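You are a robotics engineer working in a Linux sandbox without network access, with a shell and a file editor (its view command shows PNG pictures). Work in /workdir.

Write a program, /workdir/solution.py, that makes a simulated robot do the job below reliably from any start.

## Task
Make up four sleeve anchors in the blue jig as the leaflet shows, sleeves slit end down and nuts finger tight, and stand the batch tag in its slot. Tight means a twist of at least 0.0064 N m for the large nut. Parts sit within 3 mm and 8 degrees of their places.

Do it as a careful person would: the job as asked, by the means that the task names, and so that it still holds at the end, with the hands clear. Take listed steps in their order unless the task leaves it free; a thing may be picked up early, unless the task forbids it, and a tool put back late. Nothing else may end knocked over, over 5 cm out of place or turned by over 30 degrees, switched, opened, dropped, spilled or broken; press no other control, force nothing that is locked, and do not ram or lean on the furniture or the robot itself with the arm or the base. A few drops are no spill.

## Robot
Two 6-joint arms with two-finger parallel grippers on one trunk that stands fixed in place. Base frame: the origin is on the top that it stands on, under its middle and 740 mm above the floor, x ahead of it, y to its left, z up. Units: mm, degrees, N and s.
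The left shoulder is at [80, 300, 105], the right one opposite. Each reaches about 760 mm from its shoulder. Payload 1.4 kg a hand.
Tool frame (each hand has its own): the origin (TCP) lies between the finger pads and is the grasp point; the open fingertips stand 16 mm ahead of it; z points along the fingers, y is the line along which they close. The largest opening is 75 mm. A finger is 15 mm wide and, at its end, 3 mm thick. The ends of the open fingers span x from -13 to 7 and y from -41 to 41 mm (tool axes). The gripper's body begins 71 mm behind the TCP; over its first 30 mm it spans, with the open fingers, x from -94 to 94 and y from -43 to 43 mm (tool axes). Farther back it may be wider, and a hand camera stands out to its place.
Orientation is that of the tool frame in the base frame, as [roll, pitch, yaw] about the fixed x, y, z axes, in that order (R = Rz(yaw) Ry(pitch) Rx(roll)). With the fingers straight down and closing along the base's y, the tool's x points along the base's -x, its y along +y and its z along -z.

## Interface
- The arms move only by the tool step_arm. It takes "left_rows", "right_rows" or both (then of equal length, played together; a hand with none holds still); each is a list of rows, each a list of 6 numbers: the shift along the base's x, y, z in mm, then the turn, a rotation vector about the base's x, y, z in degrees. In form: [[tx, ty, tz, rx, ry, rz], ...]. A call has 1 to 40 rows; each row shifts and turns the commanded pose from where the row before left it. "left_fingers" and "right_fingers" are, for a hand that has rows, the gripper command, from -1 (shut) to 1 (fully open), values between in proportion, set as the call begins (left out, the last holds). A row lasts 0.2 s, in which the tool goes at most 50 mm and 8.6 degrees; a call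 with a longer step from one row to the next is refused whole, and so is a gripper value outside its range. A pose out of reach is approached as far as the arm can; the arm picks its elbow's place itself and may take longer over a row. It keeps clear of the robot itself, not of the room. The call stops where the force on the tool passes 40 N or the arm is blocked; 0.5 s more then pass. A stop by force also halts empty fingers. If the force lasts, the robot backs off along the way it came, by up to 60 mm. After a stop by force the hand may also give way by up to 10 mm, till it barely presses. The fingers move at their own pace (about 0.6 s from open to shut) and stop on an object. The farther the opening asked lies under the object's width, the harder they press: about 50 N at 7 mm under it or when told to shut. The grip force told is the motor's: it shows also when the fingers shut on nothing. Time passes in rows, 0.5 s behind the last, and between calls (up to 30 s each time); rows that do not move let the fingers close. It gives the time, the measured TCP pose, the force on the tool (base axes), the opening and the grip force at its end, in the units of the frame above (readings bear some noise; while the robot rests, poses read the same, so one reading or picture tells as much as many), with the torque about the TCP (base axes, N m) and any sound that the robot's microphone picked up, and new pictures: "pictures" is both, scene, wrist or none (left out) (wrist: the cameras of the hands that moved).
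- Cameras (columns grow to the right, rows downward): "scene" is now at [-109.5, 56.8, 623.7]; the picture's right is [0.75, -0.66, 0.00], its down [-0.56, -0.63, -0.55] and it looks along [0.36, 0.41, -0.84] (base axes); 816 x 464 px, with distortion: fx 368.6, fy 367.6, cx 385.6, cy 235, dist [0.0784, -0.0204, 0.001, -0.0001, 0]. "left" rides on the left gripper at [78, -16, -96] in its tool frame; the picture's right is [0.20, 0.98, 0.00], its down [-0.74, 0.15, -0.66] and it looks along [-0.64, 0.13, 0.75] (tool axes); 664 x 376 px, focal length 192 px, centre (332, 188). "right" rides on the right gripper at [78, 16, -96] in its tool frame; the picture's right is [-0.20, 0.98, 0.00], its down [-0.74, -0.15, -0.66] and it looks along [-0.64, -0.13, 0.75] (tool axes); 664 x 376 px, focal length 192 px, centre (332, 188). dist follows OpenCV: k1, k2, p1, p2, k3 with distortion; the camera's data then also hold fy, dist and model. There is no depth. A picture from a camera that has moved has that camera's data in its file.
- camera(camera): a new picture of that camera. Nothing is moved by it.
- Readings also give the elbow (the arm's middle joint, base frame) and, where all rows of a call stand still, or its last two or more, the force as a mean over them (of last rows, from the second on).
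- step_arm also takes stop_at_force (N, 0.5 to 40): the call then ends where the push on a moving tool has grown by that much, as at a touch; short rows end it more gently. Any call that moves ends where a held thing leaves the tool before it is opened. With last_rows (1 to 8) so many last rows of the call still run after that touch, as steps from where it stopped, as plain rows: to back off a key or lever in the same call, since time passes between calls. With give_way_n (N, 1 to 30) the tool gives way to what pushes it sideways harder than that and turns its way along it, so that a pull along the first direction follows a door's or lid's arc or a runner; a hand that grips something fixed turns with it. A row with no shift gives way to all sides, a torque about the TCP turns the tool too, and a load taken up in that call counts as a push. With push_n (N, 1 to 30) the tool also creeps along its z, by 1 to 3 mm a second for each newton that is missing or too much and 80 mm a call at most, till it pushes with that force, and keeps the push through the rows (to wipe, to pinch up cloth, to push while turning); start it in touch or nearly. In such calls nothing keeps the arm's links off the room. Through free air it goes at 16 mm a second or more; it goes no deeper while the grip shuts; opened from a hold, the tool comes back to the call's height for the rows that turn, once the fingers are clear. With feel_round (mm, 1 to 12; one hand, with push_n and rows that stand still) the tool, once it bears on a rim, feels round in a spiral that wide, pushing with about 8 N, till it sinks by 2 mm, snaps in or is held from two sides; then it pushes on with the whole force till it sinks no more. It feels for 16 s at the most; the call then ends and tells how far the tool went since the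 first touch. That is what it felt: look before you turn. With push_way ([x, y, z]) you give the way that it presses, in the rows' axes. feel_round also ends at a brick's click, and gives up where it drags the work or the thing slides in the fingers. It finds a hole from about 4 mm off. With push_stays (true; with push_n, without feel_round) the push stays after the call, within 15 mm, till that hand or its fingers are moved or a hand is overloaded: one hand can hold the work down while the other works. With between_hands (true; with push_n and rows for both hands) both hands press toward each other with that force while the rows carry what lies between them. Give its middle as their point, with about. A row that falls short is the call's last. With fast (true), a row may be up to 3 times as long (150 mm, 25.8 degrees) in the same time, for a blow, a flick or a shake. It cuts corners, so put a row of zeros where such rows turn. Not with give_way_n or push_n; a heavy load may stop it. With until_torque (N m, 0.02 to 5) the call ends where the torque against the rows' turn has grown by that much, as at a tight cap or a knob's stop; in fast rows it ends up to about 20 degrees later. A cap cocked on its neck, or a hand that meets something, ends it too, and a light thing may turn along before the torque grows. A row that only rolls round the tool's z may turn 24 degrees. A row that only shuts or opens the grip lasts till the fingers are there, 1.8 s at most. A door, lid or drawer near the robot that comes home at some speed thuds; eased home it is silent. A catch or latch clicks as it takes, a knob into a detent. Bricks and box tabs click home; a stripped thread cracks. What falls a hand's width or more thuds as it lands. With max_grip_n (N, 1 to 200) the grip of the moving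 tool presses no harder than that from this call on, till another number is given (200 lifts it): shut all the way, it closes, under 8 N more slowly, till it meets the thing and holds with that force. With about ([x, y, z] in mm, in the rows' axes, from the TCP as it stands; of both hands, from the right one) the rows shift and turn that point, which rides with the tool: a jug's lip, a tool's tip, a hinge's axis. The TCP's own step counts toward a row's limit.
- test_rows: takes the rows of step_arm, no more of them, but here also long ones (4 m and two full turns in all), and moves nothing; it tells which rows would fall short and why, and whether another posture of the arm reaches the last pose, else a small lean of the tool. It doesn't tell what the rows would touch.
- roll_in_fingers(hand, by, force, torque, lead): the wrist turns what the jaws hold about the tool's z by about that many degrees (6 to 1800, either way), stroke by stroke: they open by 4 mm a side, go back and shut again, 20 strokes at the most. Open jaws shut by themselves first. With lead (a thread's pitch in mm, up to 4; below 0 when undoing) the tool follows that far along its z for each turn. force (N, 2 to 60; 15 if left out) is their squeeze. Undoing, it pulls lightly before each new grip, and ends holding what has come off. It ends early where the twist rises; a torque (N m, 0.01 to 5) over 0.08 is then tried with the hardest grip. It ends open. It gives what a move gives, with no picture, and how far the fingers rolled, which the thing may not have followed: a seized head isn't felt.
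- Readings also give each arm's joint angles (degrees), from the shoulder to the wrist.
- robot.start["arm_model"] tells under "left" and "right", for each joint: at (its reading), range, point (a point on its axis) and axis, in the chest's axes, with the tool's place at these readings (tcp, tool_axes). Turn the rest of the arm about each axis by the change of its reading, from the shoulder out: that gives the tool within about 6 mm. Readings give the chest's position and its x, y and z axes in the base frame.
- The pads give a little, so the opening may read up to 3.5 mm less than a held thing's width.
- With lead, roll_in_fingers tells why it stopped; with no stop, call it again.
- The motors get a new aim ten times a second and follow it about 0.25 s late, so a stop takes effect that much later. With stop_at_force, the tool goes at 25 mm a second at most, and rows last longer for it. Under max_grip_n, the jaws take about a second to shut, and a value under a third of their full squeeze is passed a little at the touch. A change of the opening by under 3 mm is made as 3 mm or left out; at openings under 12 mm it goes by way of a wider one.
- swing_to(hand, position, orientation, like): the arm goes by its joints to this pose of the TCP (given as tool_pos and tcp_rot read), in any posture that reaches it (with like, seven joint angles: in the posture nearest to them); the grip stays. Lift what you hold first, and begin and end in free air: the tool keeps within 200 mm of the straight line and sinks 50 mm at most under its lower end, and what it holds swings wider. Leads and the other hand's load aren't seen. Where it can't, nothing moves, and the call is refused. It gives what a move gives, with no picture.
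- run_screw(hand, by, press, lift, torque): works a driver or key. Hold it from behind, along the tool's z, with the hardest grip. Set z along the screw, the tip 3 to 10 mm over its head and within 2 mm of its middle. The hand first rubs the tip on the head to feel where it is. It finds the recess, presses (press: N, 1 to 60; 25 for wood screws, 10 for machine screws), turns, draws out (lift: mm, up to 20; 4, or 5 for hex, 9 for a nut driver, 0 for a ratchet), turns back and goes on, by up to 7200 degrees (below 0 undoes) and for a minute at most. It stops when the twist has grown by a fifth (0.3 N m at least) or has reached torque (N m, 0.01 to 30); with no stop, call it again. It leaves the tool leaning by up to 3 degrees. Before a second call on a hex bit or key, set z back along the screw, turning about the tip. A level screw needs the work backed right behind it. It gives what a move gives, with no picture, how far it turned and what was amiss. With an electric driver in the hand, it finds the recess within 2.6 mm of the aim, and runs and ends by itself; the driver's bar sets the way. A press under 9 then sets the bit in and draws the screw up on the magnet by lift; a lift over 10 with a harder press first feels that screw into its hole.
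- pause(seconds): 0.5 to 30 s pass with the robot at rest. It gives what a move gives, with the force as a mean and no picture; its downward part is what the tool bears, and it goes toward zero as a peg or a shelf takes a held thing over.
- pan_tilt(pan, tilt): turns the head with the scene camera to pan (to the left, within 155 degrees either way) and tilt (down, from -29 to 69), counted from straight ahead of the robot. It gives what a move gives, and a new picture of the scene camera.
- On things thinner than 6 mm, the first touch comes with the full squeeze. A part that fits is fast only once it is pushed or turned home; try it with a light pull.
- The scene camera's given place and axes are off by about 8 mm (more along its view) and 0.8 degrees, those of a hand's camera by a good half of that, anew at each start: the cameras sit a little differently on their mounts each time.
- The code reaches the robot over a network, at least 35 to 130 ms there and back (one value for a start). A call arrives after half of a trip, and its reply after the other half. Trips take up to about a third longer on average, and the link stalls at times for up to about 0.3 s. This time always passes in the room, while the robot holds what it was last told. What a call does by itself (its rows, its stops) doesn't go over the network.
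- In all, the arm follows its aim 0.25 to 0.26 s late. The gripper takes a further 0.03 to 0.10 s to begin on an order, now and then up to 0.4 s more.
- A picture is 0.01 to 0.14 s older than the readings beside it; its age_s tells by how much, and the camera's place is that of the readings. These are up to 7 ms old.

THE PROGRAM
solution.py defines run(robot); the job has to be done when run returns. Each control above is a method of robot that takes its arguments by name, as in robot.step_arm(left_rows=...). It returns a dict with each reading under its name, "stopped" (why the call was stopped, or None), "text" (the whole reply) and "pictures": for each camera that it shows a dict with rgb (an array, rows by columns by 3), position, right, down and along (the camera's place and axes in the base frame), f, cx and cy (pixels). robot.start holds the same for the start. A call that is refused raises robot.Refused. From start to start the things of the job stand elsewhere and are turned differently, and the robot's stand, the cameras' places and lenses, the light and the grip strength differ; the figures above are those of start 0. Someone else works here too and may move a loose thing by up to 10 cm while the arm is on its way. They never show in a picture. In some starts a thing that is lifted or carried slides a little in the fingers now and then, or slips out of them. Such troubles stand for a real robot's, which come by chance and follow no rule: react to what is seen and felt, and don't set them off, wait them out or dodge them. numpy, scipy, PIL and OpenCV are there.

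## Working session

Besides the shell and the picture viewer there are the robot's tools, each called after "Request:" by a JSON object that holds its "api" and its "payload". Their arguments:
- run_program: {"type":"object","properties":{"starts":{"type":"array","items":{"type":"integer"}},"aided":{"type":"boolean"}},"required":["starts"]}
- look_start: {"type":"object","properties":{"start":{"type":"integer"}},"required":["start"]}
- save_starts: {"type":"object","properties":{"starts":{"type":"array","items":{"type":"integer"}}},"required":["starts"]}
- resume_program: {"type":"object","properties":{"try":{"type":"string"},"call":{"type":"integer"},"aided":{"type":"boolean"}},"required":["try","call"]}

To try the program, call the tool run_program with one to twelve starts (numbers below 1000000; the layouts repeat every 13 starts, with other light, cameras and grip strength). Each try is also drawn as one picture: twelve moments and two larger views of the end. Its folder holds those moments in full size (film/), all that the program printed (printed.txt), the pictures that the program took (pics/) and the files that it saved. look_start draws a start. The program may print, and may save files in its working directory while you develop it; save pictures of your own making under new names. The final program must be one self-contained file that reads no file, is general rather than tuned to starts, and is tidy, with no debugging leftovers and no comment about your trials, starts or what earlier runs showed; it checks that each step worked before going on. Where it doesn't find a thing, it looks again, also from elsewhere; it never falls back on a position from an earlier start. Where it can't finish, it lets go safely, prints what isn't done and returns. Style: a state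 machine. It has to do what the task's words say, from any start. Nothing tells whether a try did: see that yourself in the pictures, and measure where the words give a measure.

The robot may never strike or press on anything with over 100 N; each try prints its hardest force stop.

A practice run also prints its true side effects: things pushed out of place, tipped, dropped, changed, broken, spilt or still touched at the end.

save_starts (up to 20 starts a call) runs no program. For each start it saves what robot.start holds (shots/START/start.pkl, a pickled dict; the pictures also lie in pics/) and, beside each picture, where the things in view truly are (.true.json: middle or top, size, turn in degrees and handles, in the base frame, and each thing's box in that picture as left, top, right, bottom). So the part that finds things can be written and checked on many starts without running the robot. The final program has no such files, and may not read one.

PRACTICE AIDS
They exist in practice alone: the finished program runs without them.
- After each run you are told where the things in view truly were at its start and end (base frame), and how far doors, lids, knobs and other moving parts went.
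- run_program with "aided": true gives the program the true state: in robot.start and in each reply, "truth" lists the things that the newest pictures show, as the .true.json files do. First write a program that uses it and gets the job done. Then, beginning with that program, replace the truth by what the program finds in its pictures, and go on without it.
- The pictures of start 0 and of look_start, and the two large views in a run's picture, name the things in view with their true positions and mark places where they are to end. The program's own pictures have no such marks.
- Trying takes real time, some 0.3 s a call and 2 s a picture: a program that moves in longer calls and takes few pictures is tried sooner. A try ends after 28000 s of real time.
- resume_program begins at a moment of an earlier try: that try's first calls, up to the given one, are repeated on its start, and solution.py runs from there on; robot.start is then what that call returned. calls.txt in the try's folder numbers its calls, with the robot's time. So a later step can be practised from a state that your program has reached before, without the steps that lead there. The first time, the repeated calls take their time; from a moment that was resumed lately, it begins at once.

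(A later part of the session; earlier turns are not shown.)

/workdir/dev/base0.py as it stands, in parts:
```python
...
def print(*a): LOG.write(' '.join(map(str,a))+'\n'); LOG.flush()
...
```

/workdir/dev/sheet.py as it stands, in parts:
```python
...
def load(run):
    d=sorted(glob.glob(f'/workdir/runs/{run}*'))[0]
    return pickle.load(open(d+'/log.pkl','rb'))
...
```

View /workdir/runs/029_start24/film.png

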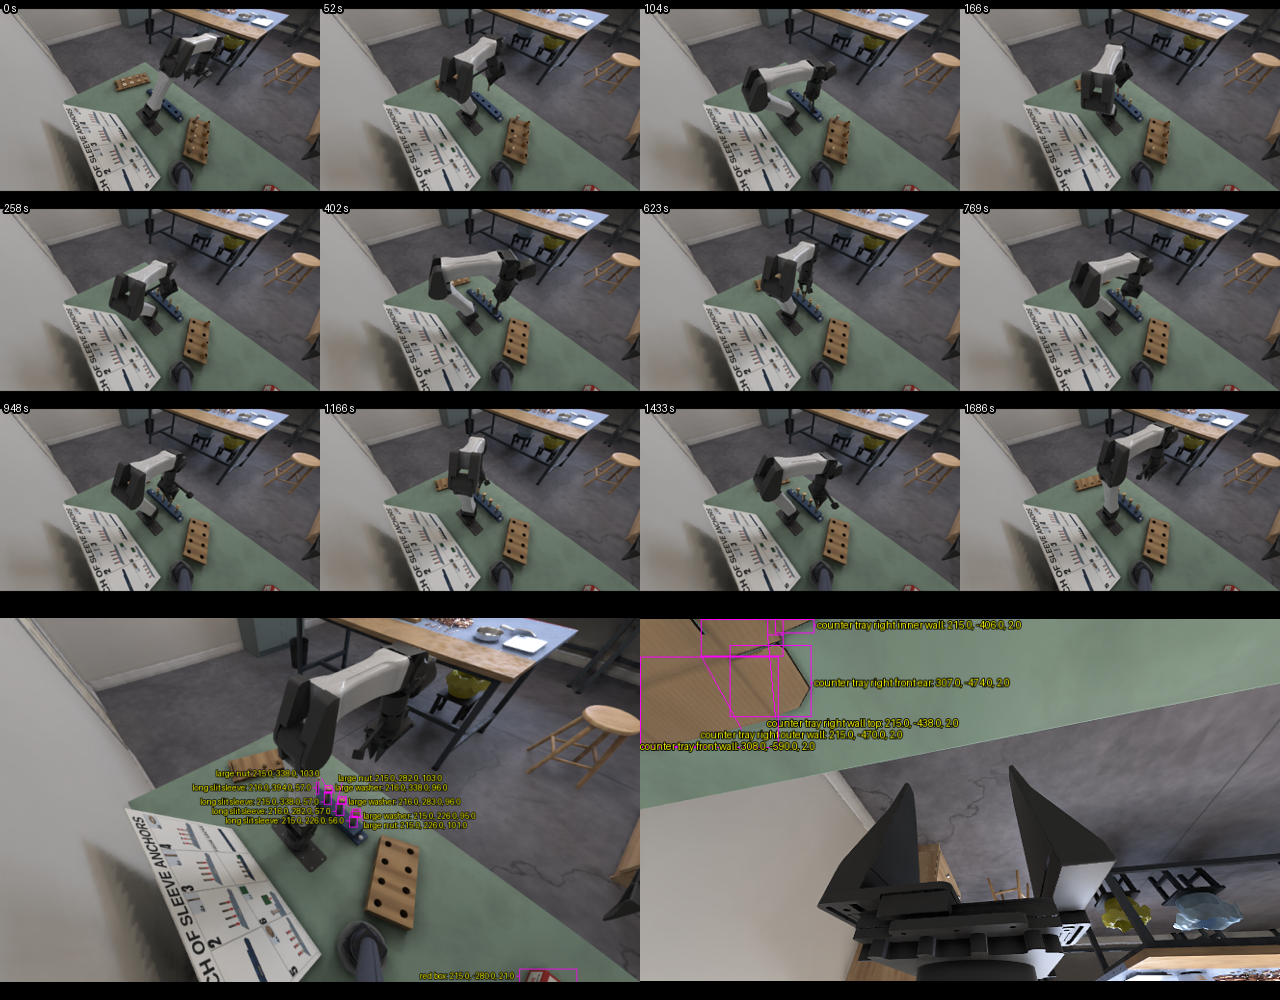

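```bash
cd /workdir && python3 - <<'E'
import pickle,numpy as np
L=pickle.load(open('runs/029_start24/log.pkl','rb')); last={}
for e in L:
    for t in e['reply'].get('truth',[]) or []:
        c=t.get('centre')
        if c and abs(c[0]-215)<6 and abs(c[1]-226)<6 and c[2]<115:
            k=(tuple(c),t['yaw'],t['tilt'])
            if last.get(t['name'])!=k: print(e['n'],e['reply']['time'],t['name'],k); last[t['name']]=k
E
grep -n "^APPROACH nut (0, -84)" runs/029_start24/dev.txt; awk '/^INSERT nut \(0, -84\)/{p=1} /^APPROACH tag/{p=0} p' runs/029_start24/dev.txt | grep -E "stroke|twist|high|down|^[A-Z]" | sed 's/  */ /g' | cut -c1-170
```

```text
122 197.3 long anchor bolt ((214.0, 225.0, 102.0), -144.0, 1)
123 198.7 long anchor bolt ((214.0, 226.0, 91.0), -144.0, 0)
124 199.5 long anchor bolt ((214.0, 225.0, 90.0), -144.0, 1)
125 200.5 long anchor bolt ((214.0, 225.0, 90.0), -145.0, 1)
126 201.4 long anchor bolt ((214.0, 226.0, 90.0), -144.0, 1)
127 202.2 long anchor bolt ((214.0, 226.0, 89.0), -144.0, 1)
128 202.9 long anchor bolt ((214.0, 227.0, 87.0), -144.0, 1)
129 203.7 long anchor bolt ((214.0, 226.0, 86.0), -144.0, 1)
130 204.5 long anchor bolt ((214.0, 226.0, 83.0), -145.0, 0)
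131 205.2 long anchor bolt ((214.0, 226.0, 80.0), -145.0, 1)
132 206.0 long anchor bolt ((215.0, 226.0, 77.0), -145.0, 1)
133 207.0 long anchor bolt ((214.0, 226.0, 70.0), -145.0, 1)
134 208.0 long anchor bolt ((214.0, 227.0, 62.0), -145.0, 1)
135 208.8 long anchor bolt ((214.0, 226.0, 58.0), -145.0, 1)
137 210.3 long anchor bolt ((214.0, 226.0, 58.0), -146.0, 1)
138 211.7 long anchor bolt ((215.0, 226.0, 58.0), -145.0, 0)
274 407.8 long anchor bolt ((214.0, 226.0, 58.0), -145.0, 0)
276 410.5 long anchor bolt ((215.0, 227.0, 58.0), -145.0, 1)
276 410.5 long slit sleeve ((215.0, 228.0, 100.0), -147.0, 1)
277 411.9 long anchor bolt ((215.0, 226.0, 58.0), -145.0, 0)
277 411.9 long slit sleeve ((215.0, 227.0, 81.0), -147.0, 1)
278 412.9 long slit sleeve ((215.0, 227.0, 76.0), -147.0, 1)
279 413.7 long slit sleeve ((214.0, 226.0, 71.0), -147.0, 1)
280 414.6 long slit sleeve ((215.0, 227.0, 67.0), -147.0, 0)
281 415.8 long slit sleeve ((215.0, 226.0, 62.0), -147.0, 0)
282 416.7 long slit sleeve ((215.0, 226.0, 59.0), -147.0, 0)
283 417.7 long slit sleeve ((215.0, 226.0, 57.0), -147.0, 1)
285 419.8 long slit sleeve ((215.0, 226.0, 57.0), -147.0, 0)
395 575.3 large washer ((214.0, 226.0, 113.0), -1.0, 1)
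396 576.1 large washer ((214.0, 226.0, 111.0), -2.0, 1)
397 576.9 large washer ((215.0, 227.0, 111.0), -2.0, 1)
398 577.7 large washer ((215.0, 226.0, 112.0), -2.0, 1)
400 579.5 large washer ((216.0, 225.0, 111.0), -2.0, 1)
403 581.8 large washer ((216.0, 226.0, 112.0), -2.0, 1)
404 582.6 large washer ((215.0, 227.0, 109.0), -2.0, 1)
405 583.4 large washer ((215.0, 226.0, 107.0), -2.0, 1)
406 584.1 large washer ((215.0, 226.0, 106.0), -2.0, 1)
407 584.9 large washer ((215.0, 226.0, 102.0), -2.0, 1)
408 585.7 large washer ((215.0, 226.0, 99.0), -2.0, 1)
409 586.5 large washer ((215.0, 226.0, 96.0), -2.0, 1)
410 587.4 long slit sleeve ((215.0, 226.0, 56.0), -147.0, 1)
411 588.2 long slit sleeve ((215.0, 226.0, 56.0), -147.0, 0)
412 589.6 large washer ((215.0, 226.0, 96.0), -2.0, 0)
1023 1412.6 long slit sleeve ((215.0, 226.0, 57.0), -147.0, 0)
1023 1412.6 large nut ((212.0, 227.0, 113.0), 35.0, 0)
1024 1413.4 large nut ((212.0, 226.0, 113.0), 36.0, 0)
1025 1414.1 large nut ((212.0, 226.0, 113.0), 35.0, 1)
1026 1416.9 large washer ((215.0, 226.0, 96.0), -2.0, 1)
1026 1416.9 long slit sleeve ((215.0, 226.0, 57.0), -147.0, 1)
1026 1416.9 large nut ((216.0, 228.0, 113.0), -85.0, 2)
1027 1417.7 large nut ((216.0, 229.0, 113.0), -85.0, 2)
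1028 1419.5 large washer ((216.0, 226.0, 96.0), -1.0, 0)
1028 1419.5 long slit sleeve ((215.0, 226.0, 57.0), -147.0, 0)
1028 1419.5 large nut ((217.0, 230.0, 108.0), -74.0, 43)
1036 1429.5 large washer ((215.0, 227.0, 96.0), 0.0, 1)
1036 1429.5 long slit sleeve ((215.0, 226.0, 57.0), -147.0, 1)
1036 1429.5 large nut ((217.0, 231.0, 109.0), -78.0, 45)
1037 1430.5 large washer ((215.0, 226.0, 96.0), 0.0, 0)
1037 1430.5 long slit sleeve ((215.0, 226.0, 57.0), -147.0, 0)
1037 1430.5 large nut ((217.0, 230.0, 108.0), -78.0, 41)
1039 1433.0 large washer ((214.0, 227.0, 96.0), 0.0, 1)
1039 1433.0 long anchor bolt ((215.0, 226.0, 58.0), -145.0, 1)
1039 1433.0 long slit sleeve ((215.0, 227.0, 57.0), -147.0, 1)
1039 1433.0 large nut ((216.0, 230.0, 108.0), -79.0, 40)
1040 1435.8 large washer ((215.0, 226.0, 96.0), -82.0, 0)
1040 1435.8 long anchor bolt ((215.0, 226.0, 58.0), 131.0, 1)
1040 1435.8 long slit sleeve ((215.0, 226.0, 57.0), 131.0, 0)
1040 1435.8 large nut ((213.0, 222.0, 108.0), 103.0, 40)
1041 1436.8 large washer ((215.0, 227.0, 96.0), -82.0, 0)
1041 1436.8 long anchor bolt ((216.0, 226.0, 58.0), 131.0, 0)
1041 1436.8 large nut ((214.0, 223.0, 108.0), 102.0, 37)
1042 1439.2 large washer ((215.0, 226.0, 96.0), -72.0, 0)
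1043 1440.6 large washer ((214.0, 226.0, 96.0), -72.0, 1)
1043 1440.6 long anchor bolt ((215.0, 226.0, 58.0), 131.0, 1)
1043 1440.6 long slit sleeve ((215.0, 227.0, 57.0), 131.0, 1)
1043 1440.6 large nut ((213.0, 223.0, 108.0), 101.0, 37)
1044 1443.4 large washer ((215.0, 226.0, 96.0), -164.0, 1)
1044 1443.4 long anchor bolt ((215.0, 226.0, 58.0), 38.0, 0)
1044 1443.4 long slit sleeve ((215.0, 226.0, 57.0), 40.0, 1)
1044 1443.4 large nut ((216.0, 229.0, 108.0), -80.0, 37)
1045 1444.4 large nut ((216.0, 229.0, 108.0), -80.0, 36)
1046 1446.8 large washer ((215.0, 227.0, 96.0), -163.0, 0)
1046 1446.8 long slit sleeve ((215.0, 226.0, 57.0), 40.0, 0)
1046 1446.8 large nut ((213.0, 227.0, 108.0), -59.0, 26)
1047 1448.3 large washer ((216.0, 226.0, 96.0), -162.0, 1)
1047 1448.3 long slit sleeve ((215.0, 226.0, 57.0), 40.0, 1)
1047 1448.3 large nut ((213.0, 227.0, 108.0), -59.0, 25)
1048 1451.1 large washer ((215.0, 227.0, 96.0), 96.0, 1)
1048 1451.1 long anchor bolt ((215.0, 226.0, 58.0), -69.0, 0)
1048 1451.1 long slit sleeve ((215.0, 226.0, 57.0), -62.0, 1)
1048 1451.1 large nut ((216.0, 226.0, 108.0), 121.0, 23)
1049 1452.1 large washer ((215.0, 226.0, 96.0), 96.0, 1)
1049 1452.1 large nut ((216.0, 225.0, 108.0), 121.0, 23)
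1050 1454.5 large washer ((215.0, 226.0, 96.0), 97.0, 0)
1050 1454.5 long anchor bolt ((215.0, 226.0, 58.0), -68.0, 0)
1050 1454.5 long slit sleeve ((215.0, 226.0, 57.0), -62.0, 0)
1050 1454.5 large nut ((215.0, 226.0, 102.0), 132.0, 0)
1051 1455.6 large nut ((214.0, 226.0, 102.0), 132.0, 0)
1052 1458.4 large washer ((215.0, 225.0, 96.0), -72.0, 2)
1052 1458.4 long anchor bolt ((215.0, 226.0, 58.0), -71.0, 0)
1052 1458.4 long slit sleeve ((215.0, 226.0, 57.0), -66.0, 1)
1052 1458.4 large nut ((215.0, 226.0, 102.0), -48.0, 2)
1053 1459.7 large washer ((215.0, 225.0, 96.0), -72.0, 0)
1053 1459.7 long slit sleeve ((215.0, 226.0, 57.0), -66.0, 0)
1053 1459.7 large nut ((215.0, 225.0, 102.0), -48.0, 0)
1054 1462.1 large washer ((214.0, 226.0, 96.0), -71.0, 0)
1054 1462.1 large nut ((215.0, 226.0, 102.0), -45.0, 0)
1055 1463.3 large washer ((213.0, 226.0, 96.0), -71.0, 1)
1055 1463.3 long anchor bolt ((215.0, 226.0, 58.0), -71.0, 1)
1055 1463.3 long slit sleeve ((214.0, 226.0, 57.0), -66.0, 1)
1055 1463.3 large nut ((214.0, 226.0, 102.0), -45.0, 1)
1056 1466.0 large washer ((216.0, 225.0, 96.0), 113.0, 1)
1056 1466.0 long anchor bolt ((215.0, 226.0, 58.0), -73.0, 0)
1056 1466.0 long slit sleeve ((215.0, 226.0, 57.0), -71.0, 1)
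1056 1466.0 large nut ((215.0, 225.0, 102.0), 135.0, 1)
1057 1467.0 large washer ((216.0, 225.0, 96.0), 113.0, 0)
1057 1467.0 long slit sleeve ((215.0, 226.0, 57.0), -71.0, 0)
1057 1467.0 large nut ((215.0, 225.0, 102.0), 136.0, 0)
1058 1469.4 large nut ((215.0, 226.0, 102.0), 138.0, 0)
1059 1470.6 large washer ((215.0, 226.0, 96.0), 113.0, 1)
1059 1470.6 long anchor bolt ((215.0, 226.0, 58.0), -73.0, 1)
1059 1470.6 long slit sleeve ((214.0, 226.0, 57.0), -71.0, 1)
1059 1470.6 large nut ((214.0, 226.0, 102.0), 138.0, 1)
1060 1473.4 large washer ((215.0, 226.0, 96.0), -19.0, 2)
1060 1473.4 long anchor bolt ((215.0, 226.0, 58.0), -76.0, 1)
1060 1473.4 long slit sleeve ((215.0, 227.0, 57.0), -76.0, 1)
1060 1473.4 large nut ((215.0, 226.0, 102.0), -25.0, 2)
1061 1474.3 large washer ((215.0, 225.0, 96.0), -19.0, 0)
1061 1474.3 long anchor bolt ((215.0, 226.0, 58.0), -76.0, 0)
1061 1474.3 long slit sleeve ((215.0, 226.0, 57.0), -76.0, 0)
1061 1474.3 large nut ((215.0, 225.0, 102.0), -25.0, 0)
1062 1476.7 large nut ((215.0, 226.0, 102.0), -21.0, 0)
1063 1478.1 large washer ((214.0, 226.0, 96.0), -21.0, 1)
1063 1478.1 long anchor bolt ((214.0, 226.0, 58.0), -76.0, 1)
1063 1478.1 long slit sleeve ((214.0, 226.0, 57.0), -76.0, 1)
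1063 1478.1 large nut ((213.0, 227.0, 102.0), -24.0, 1)
1064 1480.9 large washer ((215.0, 226.0, 96.0), 167.0, 1)
1064 1480.9 long anchor bolt ((215.0, 226.0, 58.0), -79.0, 0)
1064 1480.9 long slit sleeve ((215.0, 226.0, 56.0), -83.0, 1)
1064 1480.9 large nut ((216.0, 226.0, 102.0), 156.0, 1)
1065 1482.2 large washer ((215.0, 226.0, 96.0), 167.0, 0)
1065 1482.2 long slit sleeve ((215.0, 226.0, 56.0), -83.0, 0)
1065 1482.2 large nut ((216.0, 225.0, 102.0), 156.0, 0)
1067 1486.0 large washer ((214.0, 226.0, 96.0), 167.0, 1)
1067 1486.0 long slit sleeve ((214.0, 226.0, 57.0), -83.0, 1)
1067 1486.0 large nut ((214.0, 226.0, 102.0), 155.0, 1)
1068 1488.8 large washer ((214.0, 227.0, 96.0), -3.0, 1)
1068 1488.8 long anchor bolt ((215.0, 226.0, 58.0), -80.0, 1)
1068 1488.8 long slit sleeve ((215.0, 226.0, 57.0), -85.0, 1)
1068 1488.8 large nut ((214.0, 227.0, 102.0), -25.0, 1)
1069 1489.8 large washer ((215.0, 226.0, 96.0), -3.0, 0)
1069 1489.8 long anchor bolt ((215.0, 226.0, 58.0), -80.0, 0)
1069 1489.8 long slit sleeve ((215.0, 226.0, 57.0), -85.0, 0)
1069 1489.8 large nut ((215.0, 226.0, 102.0), -25.0, 0)
1070 1492.1 large nut ((215.0, 226.0, 102.0), -22.0, 0)
1071 1493.5 large washer ((213.0, 227.0, 96.0), -3.0, 2)
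1071 1493.5 long anchor bolt ((214.0, 226.0, 58.0), -80.0, 2)
1071 1493.5 long slit sleeve ((214.0, 226.0, 57.0), -85.0, 2)
1071 1493.5 large nut ((212.0, 227.0, 102.0), -25.0, 2)
1072 1496.3 large washer ((215.0, 226.0, 96.0), -133.0, 1)
1072 1496.3 long anchor bolt ((215.0, 226.0, 58.0), -83.0, 0)
1072 1496.3 long slit sleeve ((215.0, 226.0, 57.0), -88.0, 1)
1072 1496.3 large nut ((215.0, 226.0, 102.0), 155.0, 0)
1073 1497.2 large washer ((215.0, 225.0, 96.0), -133.0, 0)
1073 1497.2 long slit sleeve ((215.0, 226.0, 57.0), -88.0, 0)
1074 1499.6 large nut ((215.0, 226.0, 102.0), 156.0, 0)
1075 1501.0 large washer ((215.0, 226.0, 96.0), -134.0, 0)
1075 1501.0 large nut ((214.0, 226.0, 102.0), 156.0, 0)
1076 1503.8 large washer ((215.0, 228.0, 96.0), 49.0, 1)
1076 1503.8 long anchor bolt ((215.0, 226.0, 58.0), -85.0, 1)
1076 1503.8 long slit sleeve ((215.0, 226.0, 57.0), -94.0, 1)
1076 1503.8 large nut ((215.0, 227.0, 102.0), -25.0, 2)
1077 1504.7 large washer ((215.0, 226.0, 96.0), 49.0, 0)
1077 1504.7 long anchor bolt ((215.0, 226.0, 58.0), -85.0, 0)
1077 1504.7 long slit sleeve ((215.0, 226.0, 57.0), -94.0, 0)
1077 1504.7 large nut ((215.0, 225.0, 102.0), -25.0, 0)
1078 1507.1 large nut ((215.0, 226.0, 102.0), -22.0, 0)
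1079 1508.5 large washer ((213.0, 228.0, 96.0), 49.0, 2)
1079 1508.5 long anchor bolt ((214.0, 227.0, 58.0), -85.0, 2)
1079 1508.5 long slit sleeve ((214.0, 226.0, 57.0), -94.0, 2)
1079 1508.5 large nut ((213.0, 228.0, 102.0), -25.0, 1)
1080 1511.3 large washer ((215.0, 226.0, 96.0), -94.0, 0)
1080 1511.3 long anchor bolt ((215.0, 226.0, 58.0), -88.0, 0)
1080 1511.3 long slit sleeve ((215.0, 226.0, 57.0), -98.0, 0)
1080 1511.3 large nut ((215.0, 226.0, 102.0), 155.0, 0)
1082 1514.6 large nut ((214.0, 226.0, 102.0), 157.0, 0)
1092 1525.6 large washer ((215.0, 226.0, 96.0), -96.0, 0)
1092 1525.6 large nut ((214.0, 226.0, 102.0), 155.0, 0)
1093 1528.4 large washer ((215.0, 225.0, 95.0), 87.0, 3)
1093 1528.4 long anchor bolt ((215.0, 226.0, 58.0), -91.0, 0)
1093 1528.4 long slit sleeve ((215.0, 226.0, 56.0), -112.0, 1)
1093 1528.4 large nut ((216.0, 226.0, 101.0), -25.0, 3)
1094 1529.2 long anchor bolt ((215.0, 226.0, 58.0), -92.0, 0)
1095 1530.0 large washer ((215.0, 225.0, 95.0), 86.0, 3)
1095 1530.0 large nut ((216.0, 225.0, 101.0), -25.0, 3)
1098 1532.3 large nut ((216.0, 226.0, 101.0), -25.0, 3)
1100 1533.8 large washer ((215.0, 225.0, 95.0), 86.0, 2)
1100 1533.8 large nut ((215.0, 226.0, 101.0), -25.0, 3)
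1101 1534.6 long anchor bolt ((215.0, 226.0, 58.0), -93.0, 0)
1102 1535.3 large washer ((214.0, 225.0, 95.0), 86.0, 1)
1102 1535.3 long anchor bolt ((215.0, 226.0, 58.0), -93.0, 1)
1102 1535.3 large nut ((215.0, 225.0, 101.0), -25.0, 1)
1103 1536.1 large washer ((215.0, 225.0, 95.0), 86.0, 1)
1103 1536.1 long anchor bolt ((215.0, 226.0, 58.0), -93.0, 0)
1103 1536.1 large nut ((216.0, 225.0, 101.0), -25.0, 1)
1113 1545.7 large nut ((215.0, 226.0, 101.0), -24.0, 1)
1114 1548.5 large washer ((216.0, 226.0, 95.0), -92.0, 2)
1114 1548.5 long anchor bolt ((216.0, 226.0, 58.0), -98.0, 1)
1114 1548.5 long slit sleeve ((215.0, 226.0, 56.0), -121.0, 1)
1114 1548.5 large nut ((216.0, 226.0, 101.0), 155.0, 2)
1115 1549.2 long anchor bolt ((216.0, 226.0, 58.0), -97.0, 1)
1123 1555.4 large washer ((215.0, 227.0, 95.0), -92.0, 1)
1123 1555.4 long anchor bolt ((215.0, 226.0, 58.0), -97.0, 1)
1123 1555.4 long slit sleeve ((215.0, 227.0, 56.0), -121.0, 1)
1123 1555.4 large nut ((215.0, 227.0, 101.0), 155.0, 1)
1124 1556.5 large washer ((215.0, 226.0, 95.0), -93.0, 0)
1124 1556.5 long anchor bolt ((215.0, 226.0, 58.0), -97.0, 0)
1124 1556.5 long slit sleeve ((215.0, 226.0, 56.0), -121.0, 0)
1124 1556.5 large nut ((215.0, 226.0, 101.0), 154.0, 0)
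1134 1566.1 large washer ((214.0, 227.0, 95.0), -92.0, 1)
1134 1566.1 long anchor bolt ((214.0, 226.0, 58.0), -97.0, 1)
1134 1566.1 long slit sleeve ((214.0, 226.0, 56.0), -121.0, 2)
1134 1566.1 large nut ((213.0, 227.0, 102.0), 155.0, 1)
1135 1568.9 large washer ((216.0, 225.0, 95.0), 89.0, 3)
1135 1568.9 long anchor bolt ((216.0, 226.0, 58.0), -104.0, 1)
1135 1568.9 long slit sleeve ((215.0, 226.0, 56.0), -133.0, 1)
1135 1568.9 large nut ((216.0, 226.0, 101.0), -25.0, 3)
1140 1572.7 large washer ((216.0, 225.0, 95.0), 89.0, 2)
1140 1572.7 long anchor bolt ((216.0, 226.0, 58.0), -104.0, 0)
1141 1573.5 large nut ((216.0, 226.0, 101.0), -25.0, 2)
1142 1574.3 long slit sleeve ((215.0, 226.0, 55.0), -133.0, 1)
1144 1575.8 large washer ((216.0, 226.0, 95.0), 89.0, 1)
1144 1575.8 long anchor bolt ((215.0, 226.0, 58.0), -104.0, 1)
1144 1575.8 long slit sleeve ((215.0, 226.0, 56.0), -133.0, 1)
1144 1575.8 large nut ((216.0, 226.0, 101.0), -25.0, 1)
1145 1576.8 large washer ((216.0, 225.0, 95.0), 89.0, 0)
1145 1576.8 long anchor bolt ((215.0, 226.0, 58.0), -104.0, 0)
1145 1576.8 long slit sleeve ((215.0, 226.0, 56.0), -133.0, 0)
1145 1576.8 large nut ((216.0, 226.0, 101.0), -25.0, 0)
1154 1585.3 large washer ((216.0, 225.0, 95.0), 90.0, 0)
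1154 1585.3 large nut ((215.0, 226.0, 101.0), -22.0, 0)
1155 1586.3 large washer ((216.0, 225.0, 95.0), 90.0, 1)
1155 1586.3 long slit sleeve ((215.0, 226.0, 56.0), -133.0, 1)
1155 1586.3 large nut ((215.0, 226.0, 101.0), -23.0, 1)
1156 1589.1 large washer ((215.0, 226.0, 95.0), -86.0, 3)
1156 1589.1 long anchor bolt ((215.0, 226.0, 58.0), -108.0, 0)
1156 1589.1 long slit sleeve ((215.0, 226.0, 56.0), -143.0, 1)
1156 1589.1 large nut ((215.0, 226.0, 101.0), 156.0, 3)
1157 1589.9 large washer ((215.0, 226.0, 95.0), -87.0, 3)
1161 1593.1 long anchor bolt ((215.0, 226.0, 58.0), -109.0, 0)
1162 1593.9 long slit sleeve ((215.0, 226.0, 55.0), -143.0, 1)
1164 1595.4 large washer ((214.0, 226.0, 95.0), -87.0, 3)
1165 1596.2 large washer ((214.0, 226.0, 95.0), -87.0, 2)
1165 1596.2 long anchor bolt ((215.0, 226.0, 58.0), -109.0, 1)
1165 1596.2 long slit sleeve ((215.0, 226.0, 56.0), -144.0, 1)
1165 1596.2 large nut ((214.0, 226.0, 101.0), 156.0, 2)
1166 1597.0 large washer ((215.0, 226.0, 95.0), -87.0, 0)
1166 1597.0 long anchor bolt ((215.0, 226.0, 58.0), -109.0, 0)
1166 1597.0 long slit sleeve ((215.0, 226.0, 56.0), -144.0, 0)
1166 1597.0 large nut ((216.0, 226.0, 101.0), 157.0, 0)
1175 1605.5 large washer ((215.0, 226.0, 95.0), -86.0, 0)
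1175 1605.5 long slit sleeve ((215.0, 226.0, 56.0), -143.0, 0)
1175 1605.5 large nut ((215.0, 226.0, 101.0), 160.0, 0)
1579:APPROACH nut (0, -84) t 1375.10
INSERT nut (0, -84) t 1411.00
 down 110 err [-0.36 -0.08 -0.02] [0. 0.]
 down 108 err [-1.11 0.56 -0.32] [0. 0.]
 down 106 err [-1.59 -0.63 1.67] [0. 0.]
 down 103 err [-1.63 -0.52 4.58] [0. 0.]
START_THREAD nut (0, -84) t 1414.10
CHECK nut (0, -84) t 1419.50
CHECK_NUT nut (0, -84) t 1419.50
 high True 18.50 [ 0.09 -0.86 8.57]
RUN_DOWN nut (0, -84) t 1430.50
 stroke [ 0.18 -1.49 -0.23] [0. 0. 0. 0. 0. 0.] [ 1.6 -0.3 5.9] [-0.07, 0.03, 0.06] 18.50
 stroke [ 0.11 -0.61 -0.82] [-1.11 -0.04 0.84 1.46 0.37 0.84] [ 1.2 -0.7 3.6] [0.02, 0.02, 0.01] 18.50
 stroke [ 1.49 -1.28 -0.53] [-1.44 -0.16 0.92 1.27 0.61 0.92] [ 1.3 -0.8 3. ] [0.0, -0.04, 0.06] 22.40
 stroke [ 0.22 -0.66 -0.55] [-1.3 -0.27 1.34 0.37 1.32 1.34] [ 1.8 -0.7 1.9] [0.02, 0.0, 0.01] 20.80
 stroke [ 1.1 -0.35 0.65] [-1.35 0.04 0.73 0.89 1.59 0.73] [ 1.4 -0.3 3.6] [0.02, 0.0, 0.05] 20.80
 stroke [ 0.12 -0.96 -0.36] [-1.35 0.29 0.94 1.23 1.69 0.94] [ 1.5 -0.4 2.3] [-0.04, 0.03, 0.06] 18.50
 stroke [ 1.07 -0.93 0.64] [-1.62 0.26 0.1 1.39 2.51 0.1 ] [ 1.1 -0.7 5.3] [-0.02, -0.02, 0.03] 18.50
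 stroke [-0.38 0.85 -1.14] [-1.34 0.49 1.15 0.63 2.94 1.15] [ 3.5 -1.2 0.8] [-0.07, -0.01, 0.02] 18.50
 stroke [ 1.51 0.57 -0.45] [-0.97 0.17 1.37 0.92 2.67 1.37] [ 1.3 -0.4 0.5] [0.02, -0.02, -0.03] 18.50
 stroke [0.1 0.15 0.15] [-1.29 -0.5 1.57 0.13 2.51 1.57] [ 0.2 -0.7 0.6] [0.01, -0.02, 0.01] 18.50
 stroke [ 0.5 -0.46 -0.05] [-0.37 -1.04 1.3 0.31 2.49 1.3 ] [0.5 0.7 0.9] [0.02, -0.01, 0.08] 18.50
CHECK_NUT nut (0, -84) t 1514.60
 high False 0.00 [0.1 0.3 8.2]
TIGHTEN nut (0, -84) t 1522.70
 stroke [ 0.16 -1.76 -0.9 ] [0. 0. 0. 0. 0. 0.] [-0.4 0.1 8.9] [-0.03, 0.1, 0.02] 18.20
 twist 4.12 2.38
 stroke [ 0.56 -1.83 -1.81] [-0.72 -0.15 1.1 -0.08 0.41 1.1 ] [ 0. -1. 9.5] [-0.07, 0.07, 0.04] 18.20
 twist 4.00 2.87
 stroke [ 1.01 -0.83 0.2 ] [-0.88 -0.08 0.59 0.09 0.39 0.59] [-0.5 -0.2 9.9] [-0.08, 0.06, 0.05] 18.20
 twist 3.88 4.12
 stroke [ 0.22 -0.76 -0.28] [-1.05 0.27 0.51 -0.26 0.71 0.51] [ 0. -0.7 11.6] [0.0, 0.11, 0.01] 18.20
 twist 4.12 2.63
CHECK_NUT nut (0, -84) t 1605.50
 high False 0.00 [ 0.8 0.11 10.66]
ADVANCE nut (0, -84) t 1615.30
CHOOSE nut (0, -84) t 1616.50
```

```bash
cd /workdir; ls; wc -l src/*.py dev/hook.py; cat mk.sh; ls runs | tail -20
```

```text
__pycache__
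dev
kin.py
mk.sh
pics
runs
shots
solution.py
src
start0
tmp
   71 src/a_geo.py
  314 src/b_vis.py
  103 src/c_arm.py
  171 src/d_world.py
   87 src/e_parts.py
  258 src/f_hand.py
   82 src/g_eye.py
  230 src/g_search.py
  584 src/h_job.py
   33 dev/hook.py
 1933 total
#!/bin/bash
cd /workdir
if [ -z "$1" ]; then cat src/[a-y]_*.py dev/hook.py > solution.py; else cat src/[a-y]_*.py dev/hook.py dev/$1.py > solution.py; fi
python3 -m py_compile solution.py
024_start17
025_start39
025_start43
025_start45
025_start49
026_start49
027_start43
027_start45
027_start53
027_start54
028_start39
028_start43
028_start49
028_start55
028_start57
028_start59
029_start24
029_start26
029_start35
029_start4
```

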